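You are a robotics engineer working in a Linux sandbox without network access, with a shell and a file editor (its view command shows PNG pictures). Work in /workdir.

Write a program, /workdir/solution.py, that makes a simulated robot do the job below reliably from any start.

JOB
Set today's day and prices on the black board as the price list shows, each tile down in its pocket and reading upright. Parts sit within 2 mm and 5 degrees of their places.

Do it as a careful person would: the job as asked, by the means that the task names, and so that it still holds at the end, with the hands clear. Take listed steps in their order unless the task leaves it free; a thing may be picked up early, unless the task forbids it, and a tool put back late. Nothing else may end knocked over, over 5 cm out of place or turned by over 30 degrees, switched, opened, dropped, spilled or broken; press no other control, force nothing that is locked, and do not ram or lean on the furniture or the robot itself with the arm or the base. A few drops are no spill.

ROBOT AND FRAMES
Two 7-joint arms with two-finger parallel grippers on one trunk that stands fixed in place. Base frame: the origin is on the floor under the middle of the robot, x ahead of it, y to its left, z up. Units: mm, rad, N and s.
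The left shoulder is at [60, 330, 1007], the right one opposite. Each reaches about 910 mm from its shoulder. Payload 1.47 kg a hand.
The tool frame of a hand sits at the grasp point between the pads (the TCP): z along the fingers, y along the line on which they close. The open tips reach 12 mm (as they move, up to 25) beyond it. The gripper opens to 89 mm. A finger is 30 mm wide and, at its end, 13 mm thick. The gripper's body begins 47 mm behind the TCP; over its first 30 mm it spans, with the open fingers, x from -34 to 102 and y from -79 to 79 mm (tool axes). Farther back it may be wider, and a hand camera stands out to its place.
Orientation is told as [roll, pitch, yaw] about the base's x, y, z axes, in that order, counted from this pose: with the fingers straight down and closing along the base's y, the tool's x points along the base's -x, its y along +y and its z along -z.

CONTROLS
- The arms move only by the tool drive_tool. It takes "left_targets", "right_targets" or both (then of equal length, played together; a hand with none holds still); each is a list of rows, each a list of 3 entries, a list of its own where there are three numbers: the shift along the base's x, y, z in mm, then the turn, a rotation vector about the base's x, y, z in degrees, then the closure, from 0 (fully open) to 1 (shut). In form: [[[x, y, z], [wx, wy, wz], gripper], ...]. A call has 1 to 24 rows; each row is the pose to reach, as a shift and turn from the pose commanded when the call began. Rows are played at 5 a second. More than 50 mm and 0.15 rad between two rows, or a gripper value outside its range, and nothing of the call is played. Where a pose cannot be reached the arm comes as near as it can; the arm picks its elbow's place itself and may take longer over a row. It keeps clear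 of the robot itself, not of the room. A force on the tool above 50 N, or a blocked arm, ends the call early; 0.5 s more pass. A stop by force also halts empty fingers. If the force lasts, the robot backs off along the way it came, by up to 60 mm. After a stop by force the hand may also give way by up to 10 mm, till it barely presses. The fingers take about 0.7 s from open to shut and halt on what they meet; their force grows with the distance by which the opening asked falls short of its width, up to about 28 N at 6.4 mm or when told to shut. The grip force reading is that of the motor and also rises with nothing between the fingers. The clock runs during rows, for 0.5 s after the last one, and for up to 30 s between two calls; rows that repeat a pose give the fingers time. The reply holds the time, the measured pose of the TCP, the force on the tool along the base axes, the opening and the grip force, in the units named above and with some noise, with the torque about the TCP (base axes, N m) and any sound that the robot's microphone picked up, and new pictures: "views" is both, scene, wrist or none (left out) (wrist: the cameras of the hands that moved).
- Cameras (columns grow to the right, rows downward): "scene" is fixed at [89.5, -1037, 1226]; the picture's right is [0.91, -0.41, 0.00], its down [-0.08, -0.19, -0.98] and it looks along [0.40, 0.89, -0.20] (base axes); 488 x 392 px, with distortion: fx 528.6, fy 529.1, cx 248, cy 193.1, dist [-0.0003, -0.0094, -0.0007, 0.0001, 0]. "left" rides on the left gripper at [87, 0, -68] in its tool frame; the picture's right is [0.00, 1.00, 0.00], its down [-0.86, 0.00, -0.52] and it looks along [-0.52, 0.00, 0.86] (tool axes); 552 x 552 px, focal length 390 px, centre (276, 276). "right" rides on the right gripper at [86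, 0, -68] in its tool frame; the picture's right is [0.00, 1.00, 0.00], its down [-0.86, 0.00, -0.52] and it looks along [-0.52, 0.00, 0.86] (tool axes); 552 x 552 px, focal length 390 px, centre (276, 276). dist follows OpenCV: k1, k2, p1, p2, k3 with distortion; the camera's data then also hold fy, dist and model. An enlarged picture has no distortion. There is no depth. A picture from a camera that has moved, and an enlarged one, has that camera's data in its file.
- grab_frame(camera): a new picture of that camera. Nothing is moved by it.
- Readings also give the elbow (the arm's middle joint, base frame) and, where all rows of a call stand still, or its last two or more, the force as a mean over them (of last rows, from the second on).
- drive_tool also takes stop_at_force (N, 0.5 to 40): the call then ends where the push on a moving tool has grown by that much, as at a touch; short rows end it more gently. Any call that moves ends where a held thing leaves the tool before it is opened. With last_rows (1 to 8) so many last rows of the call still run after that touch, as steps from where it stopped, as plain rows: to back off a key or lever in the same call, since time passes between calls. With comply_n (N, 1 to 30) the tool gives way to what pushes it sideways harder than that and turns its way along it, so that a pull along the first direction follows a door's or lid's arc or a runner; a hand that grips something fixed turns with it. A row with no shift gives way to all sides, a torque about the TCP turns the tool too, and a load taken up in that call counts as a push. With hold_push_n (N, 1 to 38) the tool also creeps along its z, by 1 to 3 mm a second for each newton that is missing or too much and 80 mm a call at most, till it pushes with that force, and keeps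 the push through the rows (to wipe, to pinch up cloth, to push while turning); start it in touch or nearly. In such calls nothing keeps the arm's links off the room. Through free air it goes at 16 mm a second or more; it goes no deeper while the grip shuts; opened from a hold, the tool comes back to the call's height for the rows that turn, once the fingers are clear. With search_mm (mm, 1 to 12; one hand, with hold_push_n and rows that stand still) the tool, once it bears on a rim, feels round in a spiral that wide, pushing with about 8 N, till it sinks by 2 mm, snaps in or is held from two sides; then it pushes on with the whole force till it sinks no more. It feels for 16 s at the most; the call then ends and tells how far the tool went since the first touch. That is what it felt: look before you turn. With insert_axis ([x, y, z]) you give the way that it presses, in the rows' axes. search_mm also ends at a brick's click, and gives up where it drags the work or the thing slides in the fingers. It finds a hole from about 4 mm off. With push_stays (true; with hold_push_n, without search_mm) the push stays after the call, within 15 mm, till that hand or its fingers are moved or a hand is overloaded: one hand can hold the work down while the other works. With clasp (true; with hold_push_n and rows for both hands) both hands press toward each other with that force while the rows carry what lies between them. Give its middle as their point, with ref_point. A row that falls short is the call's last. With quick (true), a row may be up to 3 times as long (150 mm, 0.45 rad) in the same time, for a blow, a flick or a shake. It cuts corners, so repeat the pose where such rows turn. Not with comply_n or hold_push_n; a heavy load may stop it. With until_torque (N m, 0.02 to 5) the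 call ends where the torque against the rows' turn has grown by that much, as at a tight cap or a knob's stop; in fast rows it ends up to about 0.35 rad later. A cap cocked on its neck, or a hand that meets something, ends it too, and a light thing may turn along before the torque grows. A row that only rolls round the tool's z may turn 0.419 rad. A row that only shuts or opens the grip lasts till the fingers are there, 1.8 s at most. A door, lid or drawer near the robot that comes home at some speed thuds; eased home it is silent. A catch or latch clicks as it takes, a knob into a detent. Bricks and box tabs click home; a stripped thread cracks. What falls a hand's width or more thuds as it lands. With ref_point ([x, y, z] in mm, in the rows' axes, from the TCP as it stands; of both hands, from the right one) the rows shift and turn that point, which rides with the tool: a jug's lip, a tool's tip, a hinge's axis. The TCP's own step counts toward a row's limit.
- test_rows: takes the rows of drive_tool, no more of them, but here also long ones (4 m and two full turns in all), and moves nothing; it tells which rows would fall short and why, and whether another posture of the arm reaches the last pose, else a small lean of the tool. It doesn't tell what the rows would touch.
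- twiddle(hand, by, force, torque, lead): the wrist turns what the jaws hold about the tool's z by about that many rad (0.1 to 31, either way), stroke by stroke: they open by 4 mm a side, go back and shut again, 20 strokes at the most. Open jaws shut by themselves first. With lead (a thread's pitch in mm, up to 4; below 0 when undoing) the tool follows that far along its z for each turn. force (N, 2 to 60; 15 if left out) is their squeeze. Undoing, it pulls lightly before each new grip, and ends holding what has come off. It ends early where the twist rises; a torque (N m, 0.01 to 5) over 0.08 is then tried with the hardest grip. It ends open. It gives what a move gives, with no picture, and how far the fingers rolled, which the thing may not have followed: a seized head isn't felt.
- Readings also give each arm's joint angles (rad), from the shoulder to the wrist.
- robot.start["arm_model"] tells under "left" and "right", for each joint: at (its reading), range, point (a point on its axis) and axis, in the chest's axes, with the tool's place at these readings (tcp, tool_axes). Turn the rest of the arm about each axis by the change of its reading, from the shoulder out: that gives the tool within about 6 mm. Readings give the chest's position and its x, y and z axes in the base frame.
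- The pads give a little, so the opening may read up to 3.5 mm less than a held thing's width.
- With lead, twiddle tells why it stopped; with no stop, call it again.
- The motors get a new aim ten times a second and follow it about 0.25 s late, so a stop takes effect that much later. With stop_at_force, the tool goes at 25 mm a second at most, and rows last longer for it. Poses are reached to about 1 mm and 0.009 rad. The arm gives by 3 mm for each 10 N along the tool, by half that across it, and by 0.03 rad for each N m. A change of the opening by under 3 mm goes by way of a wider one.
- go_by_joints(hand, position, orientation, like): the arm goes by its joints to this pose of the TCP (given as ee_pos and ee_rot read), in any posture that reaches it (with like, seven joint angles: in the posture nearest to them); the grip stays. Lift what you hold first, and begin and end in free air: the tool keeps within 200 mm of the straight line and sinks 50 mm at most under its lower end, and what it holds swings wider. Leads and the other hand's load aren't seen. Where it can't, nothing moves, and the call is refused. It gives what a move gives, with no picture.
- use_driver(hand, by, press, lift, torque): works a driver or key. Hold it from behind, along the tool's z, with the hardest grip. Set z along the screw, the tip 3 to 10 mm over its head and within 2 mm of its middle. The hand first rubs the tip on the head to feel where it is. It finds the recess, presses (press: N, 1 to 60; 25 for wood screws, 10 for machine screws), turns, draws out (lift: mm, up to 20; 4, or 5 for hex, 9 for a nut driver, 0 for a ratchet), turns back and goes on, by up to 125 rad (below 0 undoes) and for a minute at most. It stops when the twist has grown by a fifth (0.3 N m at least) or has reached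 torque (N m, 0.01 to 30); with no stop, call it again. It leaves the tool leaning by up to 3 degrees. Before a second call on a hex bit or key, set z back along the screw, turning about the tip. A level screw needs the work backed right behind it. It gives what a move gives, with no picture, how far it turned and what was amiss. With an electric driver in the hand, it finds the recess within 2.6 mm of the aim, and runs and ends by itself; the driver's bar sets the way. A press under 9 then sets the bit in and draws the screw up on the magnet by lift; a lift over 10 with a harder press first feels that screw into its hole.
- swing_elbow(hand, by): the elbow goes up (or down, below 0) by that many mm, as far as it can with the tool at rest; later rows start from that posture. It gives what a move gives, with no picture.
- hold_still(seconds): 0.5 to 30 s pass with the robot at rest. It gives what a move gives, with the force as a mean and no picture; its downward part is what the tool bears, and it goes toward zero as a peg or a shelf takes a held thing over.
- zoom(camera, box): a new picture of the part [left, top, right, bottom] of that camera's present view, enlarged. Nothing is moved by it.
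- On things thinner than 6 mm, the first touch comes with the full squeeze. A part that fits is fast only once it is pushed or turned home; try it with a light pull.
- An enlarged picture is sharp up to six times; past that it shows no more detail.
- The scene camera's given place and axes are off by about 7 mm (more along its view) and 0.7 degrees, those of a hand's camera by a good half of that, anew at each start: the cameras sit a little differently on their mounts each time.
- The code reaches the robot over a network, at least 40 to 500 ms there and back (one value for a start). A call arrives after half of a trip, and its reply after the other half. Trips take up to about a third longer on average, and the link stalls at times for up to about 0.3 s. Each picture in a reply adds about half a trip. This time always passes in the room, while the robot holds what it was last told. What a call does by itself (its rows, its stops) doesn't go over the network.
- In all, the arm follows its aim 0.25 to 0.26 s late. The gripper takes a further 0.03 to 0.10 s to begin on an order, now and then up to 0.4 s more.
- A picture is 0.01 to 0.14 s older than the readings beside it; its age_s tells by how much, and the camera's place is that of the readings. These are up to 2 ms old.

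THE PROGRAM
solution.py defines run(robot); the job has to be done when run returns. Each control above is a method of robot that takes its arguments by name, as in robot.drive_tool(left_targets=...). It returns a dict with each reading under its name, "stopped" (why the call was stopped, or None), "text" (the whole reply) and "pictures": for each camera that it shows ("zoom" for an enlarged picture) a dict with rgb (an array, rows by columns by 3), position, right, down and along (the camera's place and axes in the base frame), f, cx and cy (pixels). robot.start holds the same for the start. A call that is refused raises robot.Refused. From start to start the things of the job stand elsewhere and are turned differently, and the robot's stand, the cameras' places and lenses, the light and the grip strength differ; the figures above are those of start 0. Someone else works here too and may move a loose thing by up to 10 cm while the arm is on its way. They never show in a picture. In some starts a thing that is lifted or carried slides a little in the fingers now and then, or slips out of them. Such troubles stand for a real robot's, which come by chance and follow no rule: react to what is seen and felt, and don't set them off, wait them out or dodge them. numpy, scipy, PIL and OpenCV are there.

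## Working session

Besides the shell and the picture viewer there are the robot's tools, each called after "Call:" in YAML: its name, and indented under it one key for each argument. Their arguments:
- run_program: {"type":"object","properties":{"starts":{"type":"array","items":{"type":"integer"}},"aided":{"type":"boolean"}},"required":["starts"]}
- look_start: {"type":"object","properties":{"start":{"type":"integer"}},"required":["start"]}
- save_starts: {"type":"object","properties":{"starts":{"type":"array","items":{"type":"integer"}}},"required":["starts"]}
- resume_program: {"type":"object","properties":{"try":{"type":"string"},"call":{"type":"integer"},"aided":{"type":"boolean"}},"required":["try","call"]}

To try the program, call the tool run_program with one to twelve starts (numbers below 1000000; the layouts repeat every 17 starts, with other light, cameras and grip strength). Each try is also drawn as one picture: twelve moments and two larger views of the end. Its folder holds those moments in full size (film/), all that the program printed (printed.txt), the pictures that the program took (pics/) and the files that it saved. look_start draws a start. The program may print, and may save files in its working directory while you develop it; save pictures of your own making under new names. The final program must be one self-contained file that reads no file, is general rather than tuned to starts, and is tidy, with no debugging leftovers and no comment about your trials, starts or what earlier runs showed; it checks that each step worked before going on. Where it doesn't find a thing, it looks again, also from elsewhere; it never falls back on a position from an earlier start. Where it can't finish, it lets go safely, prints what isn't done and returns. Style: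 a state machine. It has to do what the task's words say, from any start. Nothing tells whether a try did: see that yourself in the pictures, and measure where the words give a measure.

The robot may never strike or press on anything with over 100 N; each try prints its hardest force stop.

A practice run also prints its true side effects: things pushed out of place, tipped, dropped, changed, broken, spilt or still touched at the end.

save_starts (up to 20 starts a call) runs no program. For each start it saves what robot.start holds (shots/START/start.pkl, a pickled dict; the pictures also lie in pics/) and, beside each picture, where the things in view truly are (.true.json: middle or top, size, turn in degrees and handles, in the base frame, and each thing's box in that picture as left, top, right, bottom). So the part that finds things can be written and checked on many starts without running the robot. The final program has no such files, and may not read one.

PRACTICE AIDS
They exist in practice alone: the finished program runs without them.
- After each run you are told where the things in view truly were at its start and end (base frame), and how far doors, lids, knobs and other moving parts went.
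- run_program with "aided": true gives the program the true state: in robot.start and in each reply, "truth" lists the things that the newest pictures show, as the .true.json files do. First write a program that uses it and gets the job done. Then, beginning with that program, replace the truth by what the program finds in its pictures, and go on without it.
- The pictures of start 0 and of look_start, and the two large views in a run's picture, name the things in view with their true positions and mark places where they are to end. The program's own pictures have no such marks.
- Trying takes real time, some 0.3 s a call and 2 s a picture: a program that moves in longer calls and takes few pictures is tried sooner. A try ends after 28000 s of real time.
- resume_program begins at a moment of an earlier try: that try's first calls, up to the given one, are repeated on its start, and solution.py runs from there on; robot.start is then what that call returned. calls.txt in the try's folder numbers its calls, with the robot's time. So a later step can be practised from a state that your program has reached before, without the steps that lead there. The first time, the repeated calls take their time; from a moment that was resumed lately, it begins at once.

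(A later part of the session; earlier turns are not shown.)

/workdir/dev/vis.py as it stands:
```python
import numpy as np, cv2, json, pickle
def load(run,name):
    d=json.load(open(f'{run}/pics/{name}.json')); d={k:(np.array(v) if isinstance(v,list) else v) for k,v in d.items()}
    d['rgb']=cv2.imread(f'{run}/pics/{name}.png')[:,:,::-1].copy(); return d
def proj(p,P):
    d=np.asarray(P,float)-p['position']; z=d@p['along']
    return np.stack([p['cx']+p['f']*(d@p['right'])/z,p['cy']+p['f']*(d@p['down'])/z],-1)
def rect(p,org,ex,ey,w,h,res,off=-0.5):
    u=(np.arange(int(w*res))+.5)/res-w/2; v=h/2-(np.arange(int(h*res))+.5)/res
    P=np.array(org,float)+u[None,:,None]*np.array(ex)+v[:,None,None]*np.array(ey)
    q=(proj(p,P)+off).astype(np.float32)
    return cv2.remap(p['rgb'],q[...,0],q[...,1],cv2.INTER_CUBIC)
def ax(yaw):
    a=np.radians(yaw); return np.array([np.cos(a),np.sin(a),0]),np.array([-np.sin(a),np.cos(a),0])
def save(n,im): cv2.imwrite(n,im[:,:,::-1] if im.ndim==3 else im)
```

Call:
run_program:
  starts: [0]
  aided: true

```text
start 0: the program ran to its end; ended at 87 s after 43 calls; force stops 0; side effects: none; picture: runs/006_start0/film.png
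truly, at the start (base frame, mm): black price board middle [646.0, 113.0, 849.0], turned -87.0 degrees; tuesday tile middle [643.0, 470.0, 853.0], turned -84.0 degrees; number one tile middle [479.0, 324.0, 849.0], turned 164.0 degrees; number four tile middle [708.0, -162.0, 853.0], turned -160.0 degrees; number five tile middle [482.0, -203.0, 849.0], turned -100.0 degrees; number two tile middle [820.0, 363.0, 849.0], turned 80.0 degrees; number three tile middle [702.0, -292.0, 853.0], turned -82.0 degrees; number seven tile middle [547.0, 414.0, 853.0], turned -119.0 degrees; number two tile middle [880.0, -185.0, 849.0], turned -9.0 degrees; number five tile middle [652.0, 606.0, 849.0], turned 40.0 degrees; number four tile middle [630.0, -102.0, 853.0], turned -155.0 degrees; friday tile middle [570.0, -197.0, 853.0], turned -79.0 degrees; number six tile middle [640.0, -241.0, 853.0], turned -80.0 degrees; grey parts tray middle [642.0, -195.0, 846.0], turned -90.0 degrees; number eight tile middle [565.0, 351.0, 853.0], turned -6.0 degrees
truly, at the end (base frame, mm): black price board middle [646.0, 113.0, 849.0], turned -87.0 degrees; tuesday tile middle [643.0, 470.0, 853.0], turned -84.0 degrees; number one tile middle [622.0, 67.0, 861.0], turned -87.0 degrees; number four tile middle [708.0, -162.0, 853.0], turned -160.0 degrees; number five tile middle [482.0, -203.0, 849.0], turned -100.0 degrees; number two tile middle [820.0, 363.0, 849.0], turned 80.0 degrees; number three tile middle [702.0, -292.0, 853.0], turned -82.0 degrees; number seven tile middle [624.0, 20.0, 861.0], turned -87.0 degrees; number two tile middle [880.0, -185.0, 849.0], turned -9.0 degrees; number five tile middle [652.0, 606.0, 849.0], turned 40.0 degrees; number four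 tile middle [630.0, -102.0, 853.0], turned -155.0 degrees; price list middle [882.0, 90.0, 973.0], turned -90.0 degrees; grey parts tray middle [642.0, -195.0, 846.0], turned -90.0 degrees; friday tile middle [570.0, -197.0, 853.0], turned -79.0 degrees; number eight tile middle [565.0, 351.0, 853.0], turned -6.0 degrees; number six tile middle [640.0, -241.0, 853.0], turned -80.0 degrees
[500. 300. 930.] got [499.3, 299.4, 930.2] [0.002, 0.004, -1.859] want [ 0.    0.   -1.85] w 29.7 f [-0.3, 0.4, 0.5] None t 66.1
 left -> [560. 200. 930.] got [560.4, 199.7, 930.4] [0.0, 0.007, 2.229] want [0.    0.    2.234] w 29.7 f [0.0, 0.2, -0.2] None t 70.2
over left -> [621.5  67.  930. ] got [621.4, 67.3, 930.6] [0.002, 0.007, 0.047] want [0.   0.   0.05] w 29.7 f [0.2, 1.0, -0.4] None t 74.5
hover left -> [623.   68.5 898. ] got [623.0, 68.1, 897.7] [0.002, 0.007, 0.047] want [0.   0.   0.05] w 29.7 f [-0.1, 0.4, 0.6] None t 75.8
   fine [-0.04  0.42  0.3 ] [-0.0017 -0.0071  0.0027] -> [ 0.24  0.68 -0.1 ]
touch in [0, 0, -16] [623.9, 68.9, 894.5] [-0.004, 0.0, 0.047] [0.2, 0.7, -0.1] [0.05, 0.02, 0.0] 29.7 stopped in row 6 (left hand): the force on the tool changed by as much as was asked; the commanded pose now lies on the row's line, as far along as the tool got 78.9 ["stopped in row 6 (left hand): the force on the tool changed by as much as was asked; the commanded pose now lies on the row's line, as far along as the tool got"]
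time: 84.0
left_ee_pos: [621.4, 67.0, 887.2]
left_ee_rot: [-0.002, 0.005, 0.063]
left_ft_force: [1.4, 0.3, 0.8]
left_mean force: [-0.24, -0.54, 4.71]
left_torque: [-0.01, 0.0, -0.02]
left_grip_width: 29.7
left_grasp_force: 27.2
left_joint angles: [0.412, 0.583, 0.033, 1.464, -0.016, 1.1, -2.632]
left_elbow: [248.6, 246.3, 1224.2]
right_ee_pos: [399.1, -400.0, 1150.0]
right_ee_rot: [0.0, -0.003, -0.525]
right_ft_force: [1.2, 1.1, 0.0]
right_mean force: [-0.07, -0.08, 0.01]
right_torque: [0.01, 0.02, 0.01]
right_grip_width: 88.7
right_grasp_force: 0.0
right_joint angles: [0.71, -0.545, -0.614, 1.897, -0.307, 1.696, -2.491]
right_elbow: [-9.7, -426.1, 1280.2]
left joints allow a turn about the tool's z of: [0.524, -6.109]
the left tool went since the first touch: [-2.4, -1.8, -7.1]
chest position: [-0.1, -0.1, 1006.9]
chest axes: [[1.0, 0.0, 0.0], [0.0, 1.0, 0.0], [0.0, 0.0, 1.0]]
stopped in row 3 (left hand): it sank and bears again, or is held from two sides; the commanded pose is now the measured one
open left -> [621.4  67.  887.2] got [621.5, 67.0, 887.2] [-0.002, 0.005, 0.063] want [0.   0.   0.05] w 34.0 f [0.7, 0.3, 0.1] None t 85.7
after left -> [621.4  67.  947.2] got [622.5, 66.9, 947.2] [-0.002, 0.005, 0.063] want [0.   0.   0.05] w 34.0 f [-0.3, -0.3, 0.4] None t 87.2
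[{'name': 'number one tile', 'centre': [622.0, 67.0, 861.0], 'size': [30.0, 40.0, 18.0], 'yaw': -87.0, 'tilt': 0, 'foot_top_z': [852.0, 870.0]}]
```

```bash
cd /workdir; head -36 runs/006_start0/printed.txt | sed 's/stopped in row \([0-9]*\) (left hand)[^"]*/STOP\1/g' | cut -c1-170; ls runs/006_start0/pics/*.png | xargs -n1 basename | tr '\n' ' '; cat > dev/mont.py <<'E'
import sys,cv2,numpy as np
out,cols,size=sys.argv[1],int(sys.argv[2]),int(sys.argv[3]); ims=[]
for f in sys.argv[4:]:
    im=cv2.imread(f); h,w=im.shape[:2]; s=size/max(h,w); im=cv2.resize(im,None,fx=s,fy=s,interpolation=cv2.INTER_AREA)
    c=np.zeros((size,size,3),np.uint8); c[:im.shape[0],:im.shape[1]]=im[:size,:size]; cv2.putText(c,f.split('/')[-1][:-4],(4,16),0,.5,(0,255,255),1); ims.append(c)
while len(ims)%cols: ims.append(ims[0]*0)
cv2.imwrite(out,np.vstack([np.hstack(ims[i:i+cols]) for i in range(0,len(ims),cols)]))
E
python3 dev/mont.py dev/r.png 4 460 $(ls runs/006_start0/pics/*.png | tail -n +4 | head -12)
```

```text
 right -> [ 400. -400. 1150.] got [399.3, -400.1, 1149.9] [0.0, -0.003, -0.525] want [ 0.     0.    -0.524] w 88.7 f [1.1, -0.8, 0.5] None t 2.4
list left -> [ 590.  100. 1030.] got [590.3, 100.5, 1030.2] [-0.003, -0.784, 0.003] want [ 0.    -0.785  0.   ] w 88.6 f [-1.1, 0.7, -0.6] None t 4.8
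 left -> [ 560.  350. 1100.] got [558.9, 349.5, 1100.2] [0.001, 0.0, 1.047] want [0.    0.    1.047] w 88.6 f [0.7, 0.7, 0.4] None t 7.9
survey left -> [ 680.  430. 1100.] got [679.4, 430.4, 1100.2] [-0.004, 0.351, 3.142] want [0.    0.349 3.142] w 88.6 f [-0.6, 0.3, 0.1] None t 12.1
pre left -> [547. 414. 930.] got [546.0, 413.9, 930.5] [0.001, 0.0, 1.064] want [0.    0.    1.065] w 61.9 f [0.6, -0.1, -0.4] None t 16.2
down left -> [547. 414. 878.] got [546.3, 413.5, 878.0] [0.001, 0.0, 1.064] want [0.    0.    1.065] w 61.9 f [-0.8, -1.0, 0.1] None t 17.7
shut left -> [547. 414. 878.] got [546.5, 413.4, 878.3] [0.0, 0.0, 1.064] want [0.    0.    1.065] w 39.8 f [-0.3, -0.1, 0.1] None t 19.8
27.6
held left -> [547. 414. 920.] got [546.4, 413.7, 920.9] [0.0, 0.0, 1.064] want [0.    0.    1.065] w 39.8 f [-0.5, 0.1, 0.7] None t 21.2
over left -> [623.8  20.1 920. ] got [622.9, 19.0, 918.9] [0.002, -0.002, 1.616] want [0.    0.    1.621] w 39.8 f [-0.5, 0.6, 0.2] None t 24.7
hover left -> [623.8  20.1 897. ] got [622.6, 19.4, 896.9] [0.0, -0.002, 1.616] want [0.    0.    1.621] w 39.8 f [0.1, 0.7, -0.3] None t 26.0
   fine [1.19 0.68 0.1 ] [-0.002  -0.0001  0.0045] -> [ 0.31 -0.28 -0.4 ]
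   fine [-0.31  0.28  0.4 ] [-0.002  -0.0001 -0.0045] -> [0.71 0.82 0.9 ]
   fine [-0.71 -0.82 -0.9 ] [-0.002  -0.0001 -0.0045] -> [-0.89  0.32 -0.2 ]
touch in [0, 0, -16] [624.2, 19.9, 886.5] [0.002, 0.007, 1.616] [0.3, -1.5, 0.7] [-0.04, 0.0, 0.03] 39.8 STOP12"STOP12"]
up3 left -> [624.2  19.9 889.5] got [623.7, 19.8, 889.3] [0.002, 0.009, 1.616] want [0.    0.    1.621] w 39.8 f [-1.0, -0.3, 0.4] None t 33.6
touch wall [3, 0, 0] [624.8, 19.8, 889.1] [0.002, 0.009, 1.618] [-1.3, -1.4, -0.1] [-0.04, 0.03, -0.01] 39.8 STOP9"STOP9"]
touch wall [-4, 0, 0] [623.4, 19.9, 889.6] [0.002, 0.009, 1.618] [0.4, -0.3, -0.2] [-0.01, -0.02, 0.03] 39.8 STOP9"STOP9"]
touch wall [1, 0, 0] [623.9, 20.0, 889.6] [0.002, 0.011, 1.616] [-1.0, -2.7, -0.5] [-0.09, 0.03, 0.02] 39.8 None 41.1 []
touch wall [0, 3, 0] [623.8, 20.0, 890.0] [0.001, 0.009, 1.618] [0.2, -0.9, -0.1] [0.0, 0.0, 0.02] 39.8 STOP10"STOP10"]
touch wall [0, -4, 0] [623.9, 18.8, 888.6] [0.001, 0.007, 1.618] [-0.4, 1.0, 0.1] [0.04, 0.0, 0.01] 39.8 STOP9"STOP9"]
touch wall [0, 1, 0] [623.5, 19.6, 889.1] [0.0, 0.009, 1.616] [0.6, -0.5, 0.2] [0.01, -0.01, -0.02] 39.8 None 48.9 []
touch in [0, 0, -6] [623.8, 19.6, 886.4] [0.002, 0.007, 1.616] [0.1, 0.3, 2.0] [-0.03, 0.03, -0.02] 39.8 STOP12"STOP12"]
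open left -> [623.8  19.6 886.4] got [623.8, 19.6, 886.4] [0.002, 0.007, 1.616] want [0.    0.    1.621] w 44.2 f [0.1, 0.0, -0.7] None t 53.6
after left -> [623.8  20.1 940. ] got [624.3, 20.3, 940.3] [0.0, 0.007, 1.616] want [0.    0.    1.621] w 44.2 f [-0.4, 0.3, -0.5] None t 55.0
[{'name': 'number seven tile', 'centre': [624.0, 20.0, 861.0], 'size': [30.0, 40.0, 18.0], 'yaw': -87.0, 'tilt': 0, 'foot_top_z': [852.0, 870.0]}]
 left -> [479. 324. 950.] got [478.1, 324.8, 950.0] [0.0, 0.006, 2.962] want [0.    0.    2.967] w 50.3 f [0.2, 0.7, 0.0] None t 57.9
pre left -> [479. 324. 930.] got [479.2, 324.2, 929.7] [0.0, 0.004, -1.857] want [ 0.    0.   -1.85] w 50.3 f [-0.9, 0.0, -0.6] None t 61.1
down left -> [479.  324.  874.8] got [479.0, 324.6, 874.6] [0.0, 0.004, -1.859] want [ 0.    0.   -1.85] w 50.3 f [-0.1, -0.4, -0.3] None t 62.5
shut left -> [479.  324.  874.8] got [478.7, 324.9, 875.0] [0.002, 0.005, -1.859] want [ 0.    0.   -1.85] w 29.7 f [0.6, 0.5, 2.2] None t 64.7
27.7
held left -> [500. 300. 930.] got [499.3, 299.4, 930.2] [0.002, 0.004, -1.859] want [ 0.    0.   -1.85] w 29.7 f [-0.3, 0.4, 0.5] None t 66.1
 left -> [560. 200. 930.] got [560.4, 199.7, 930.4] [0.0, 0.007, 2.229] want [0.    0.    2.234] w 29.7 f [0.0, 0.2, -0.2] None t 70.2
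over left -> [621.5  67.  930. ] got [621.4, 67.3, 930.6] [0.002, 0.007, 0.047] want [0.   0.   0.05] w 29.7 f [0.2, 1.0, -0.4] None t 74.5
hover left -> [623.   68.5 898. ] got [623.0, 68.1, 897.7] [0.002, 0.007, 0.047] want [0.   0.   0.05] w 29.7 f [-0.1, 0.4, 0.6] None t 75.8
   fine [-0.04  0.42  0.3 ] [-0.0017 -0.0071  0.0027] -> [ 0.24  0.68 -0.1 ]
000_left.png 000_right.png 000_scene.png 002_left.png 003_zoom.png 006_left.png 007_left.png 009_zoom.png 012_left.png 013_zoom.png 015_left.png 016_left.png 021_zoom.png 024_left.png 037_left.png 040_left.png 044_left.png 047_left.png 048_left.png 052_left.png 053_left.png 056_left.png 
```

View /workdir/dev/r.png

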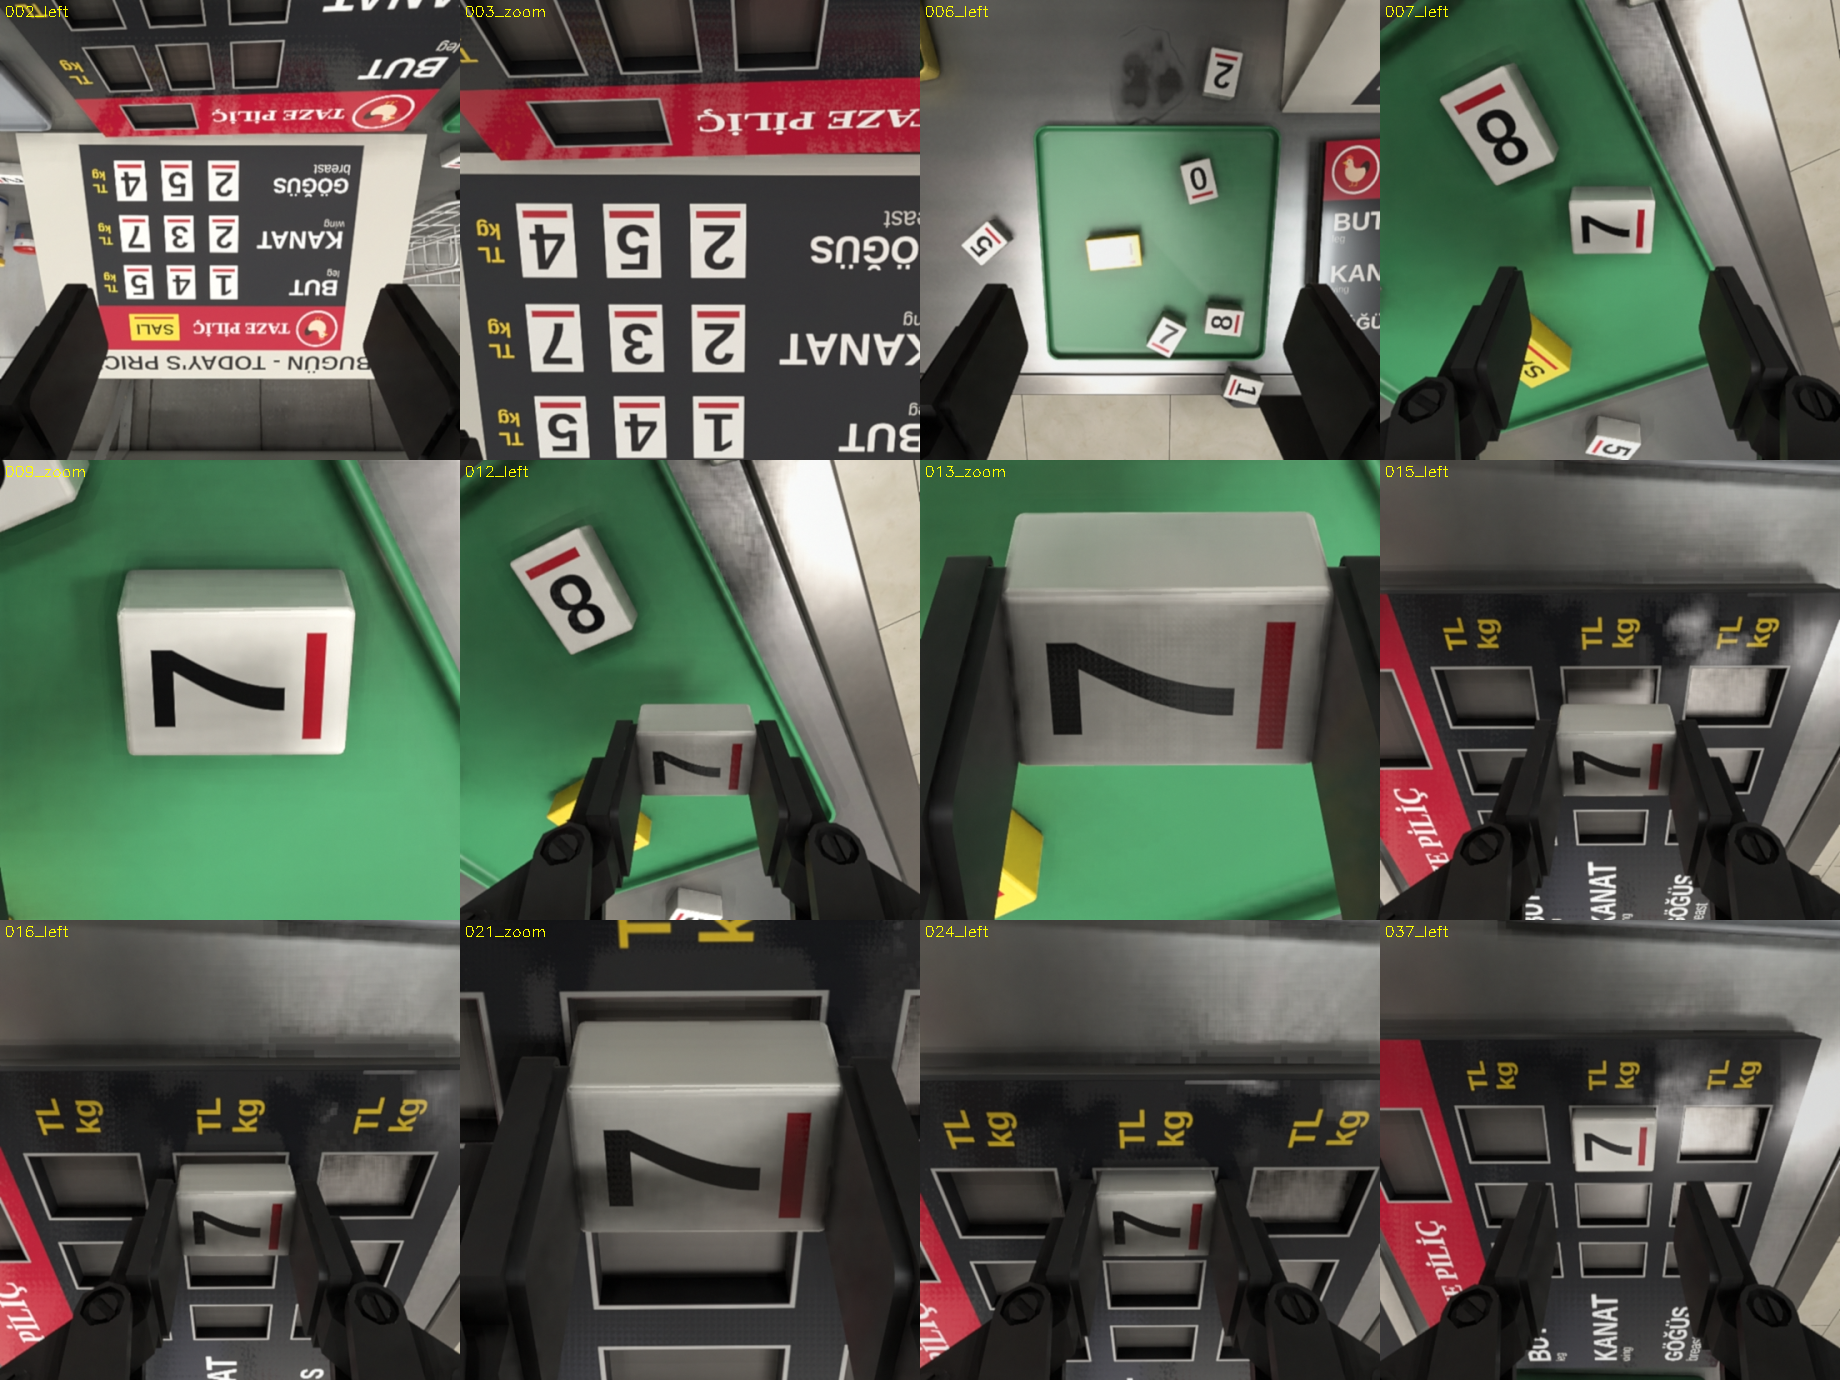

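```bash
cd /workdir/dev; cat > t4.py <<'E'
from vis import *
from scipy.optimize import least_squares
from scipy.spatial.transform import Rotation as Rot
from scipy.ndimage import gaussian_filter1d
he=pickle.load(open('he0.pkl','rb'))
def cam(p,he):
    A=np.stack([p['right'],p['down'],p['along']],1); u,s,v=np.linalg.svd(A); A=u@v
    q=dict(p); B=A@Rot.from_rotvec(he[3:]*1e-3).as_matrix()
    q['position']=p['position']+A@he[:3]; q['right'],q['down'],q['along']=B.T; return q
r='/workdir/runs/006_start0'
ps=[cam(load(r,n),he) for n in ['002_left','003_zoom']]+[cam(load('/workdir/runs/003_start0',n),he) for n in ['006_left','004_left']]
def axes(b):
    R=Rot.from_euler('xyz',[b[3],b[4],b[5]],degrees=True).as_matrix(); return R[:,0],R[:,1]
def samples(m):
    cp,rp,w,h,dx,dy,dw,dh=m
    P=[];N=[]
    cells=[((i-1)*cp,(1-j)*rp,w,h) for j in range(3) for i in range(3)]+[(dx,dy,dw,dh)]
    for x,y,w,h in cells:
        for s in(-1,1):
            for t in np.linspace(-.38,.38,5):
                P+= [(x+s*w/2,y+t*h),(x+t*w,y+s*h/2)]; N+=[(s,0),(0,s)]
    return np.array(P),np.array(N,float)
def world(b,P):
    ex,ey=axes(b); return b[:3]+P[...,:1]*ex+P[...,1:]*ey
def back(p,q,b):
    ex,ey=axes(b); n=np.cross(ex,ey)
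    d=p['along']+(q[:,:1]-p['cx'])/p['f']*p['right']+(q[:,1:]-p['cy'])/p['f']*p['down']
    X=p['position']+d*(((b[:3]-p['position'])@n)/(d@n))[:,None]; X=X-b[:3]
    return np.stack([X@ex,X@ey],1)
def measure(p,b,m,R):
    P,N=samples(m); t=np.arange(-R-3,R+3.01,.1); T=N[:,::-1]
    G=P[:,None,None]+t[None,:,None,None]*N[:,None,None]+np.linspace(-2,2,5)[None,None,:,None]*T[:,None,None]
    q=(proj(p,world(b,G))-.5).astype(np.float32); g=p['rgb'][...,1].astype(np.float32)
    v=cv2.remap(g,q[...,0].reshape(len(P),-1),q[...,1].reshape(len(P),-1),cv2.INTER_CUBIC,borderValue=np.nan).reshape(len(P),len(t),5).mean(2)
    d=-gaussian_filter1d(v,5,axis=1,order=1)[:,30:-30]*5; d=np.nan_to_num(d); k=d.argmax(1); ok=(d.max(1)>15)&(k>0)&(k<d.shape[1]-1)
    return np.where(ok)[0],proj(p,world(b,P+t[30:-30][k][:,None]*N))[ok]
b=np.array([838,45,932,60,0,-90.]); m=np.array([47,56,30,40,33,113,56,34.])
ex,ey=axes(b)
save('r.png',np.hstack([rect(p,b[:3],ex,ey,300,300,2) for p in ps[::2]]))
for R in (9,9,6,4,2,1.5,1.5):
    obs=[measure(p,b,m,R) for p in ps]
    def res(x):
        P,N=samples(x[6:14])
        return np.concatenate([((back(p,q,x[:6])-P[i])*N[i]).sum(1) for p,(i,q) in zip(ps,obs)])
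    s=least_squares(res,np.r_[b,m],loss='soft_l1',f_scale=.15)
    b,m=s.x[:6],s.x[6:]
    print(R,b.round(2),m.round(2),np.median(abs(s.fun)).round(3),len(s.fun))
ex,ey=axes(b)
a=rect(ps[0],b[:3]-45*ex+40*ey,ex,ey,480,360,2)
c=rect(ps[1],b[:3]+m[0]*ex,ex,ey,36,45,16)
e1,e2=ax(-119); d=rect(cam(load(r,'009_zoom'),he),[547,414,862.5],e1,e2,36,45,16)
save('r.png',np.hstack([a,c,d])[::,::])
E
python3 t4.py
```

```text
9 [ 8.3885e+02  4.2860e+01  9.3904e+02  5.9540e+01  4.0000e-02 -8.9920e+01] [ 49.47  58.69  32.29  42.8   34.86 100.25  59.95  30.8 ] 0.161 500
9 [ 8.3893e+02  4.2870e+01  9.3926e+02  6.0390e+01 -4.0000e-02 -8.9830e+01] [49.51 58.8  32.33 42.79 34.67 95.6  59.66 40.92] 0.147 601
6 [ 8.3808e+02  4.2990e+01  9.3947e+02  6.0290e+01  1.0000e-02 -8.9760e+01] [49.41 58.69 32.24 42.97 34.75 95.46 59.84 41.05] 0.121 604
4 [838.05  42.99 939.48  60.27   0.   -89.79] [49.4  58.7  32.23 42.97 34.73 95.45 59.79 41.05] 0.106 604
2 [ 8.3806e+02  4.2990e+01  9.3948e+02  6.0270e+01  1.0000e-02 -8.9780e+01] [49.4  58.7  32.23 42.96 34.74 95.47 59.8  41.11] 0.102 604
1.5 [ 8.3806e+02  4.2990e+01  9.3948e+02  6.0270e+01  1.0000e-02 -8.9780e+01] [   49.4     58.7     32.23    42.97    34.74 -1613.67    59.82 -3377.17] 0.102 600
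1.5 [838.06  42.99 939.48  60.27   0.   -89.79] [ 49.4   58.7   32.23  42.96  65.4  153.93  59.82 158.01] 0.102 590
```

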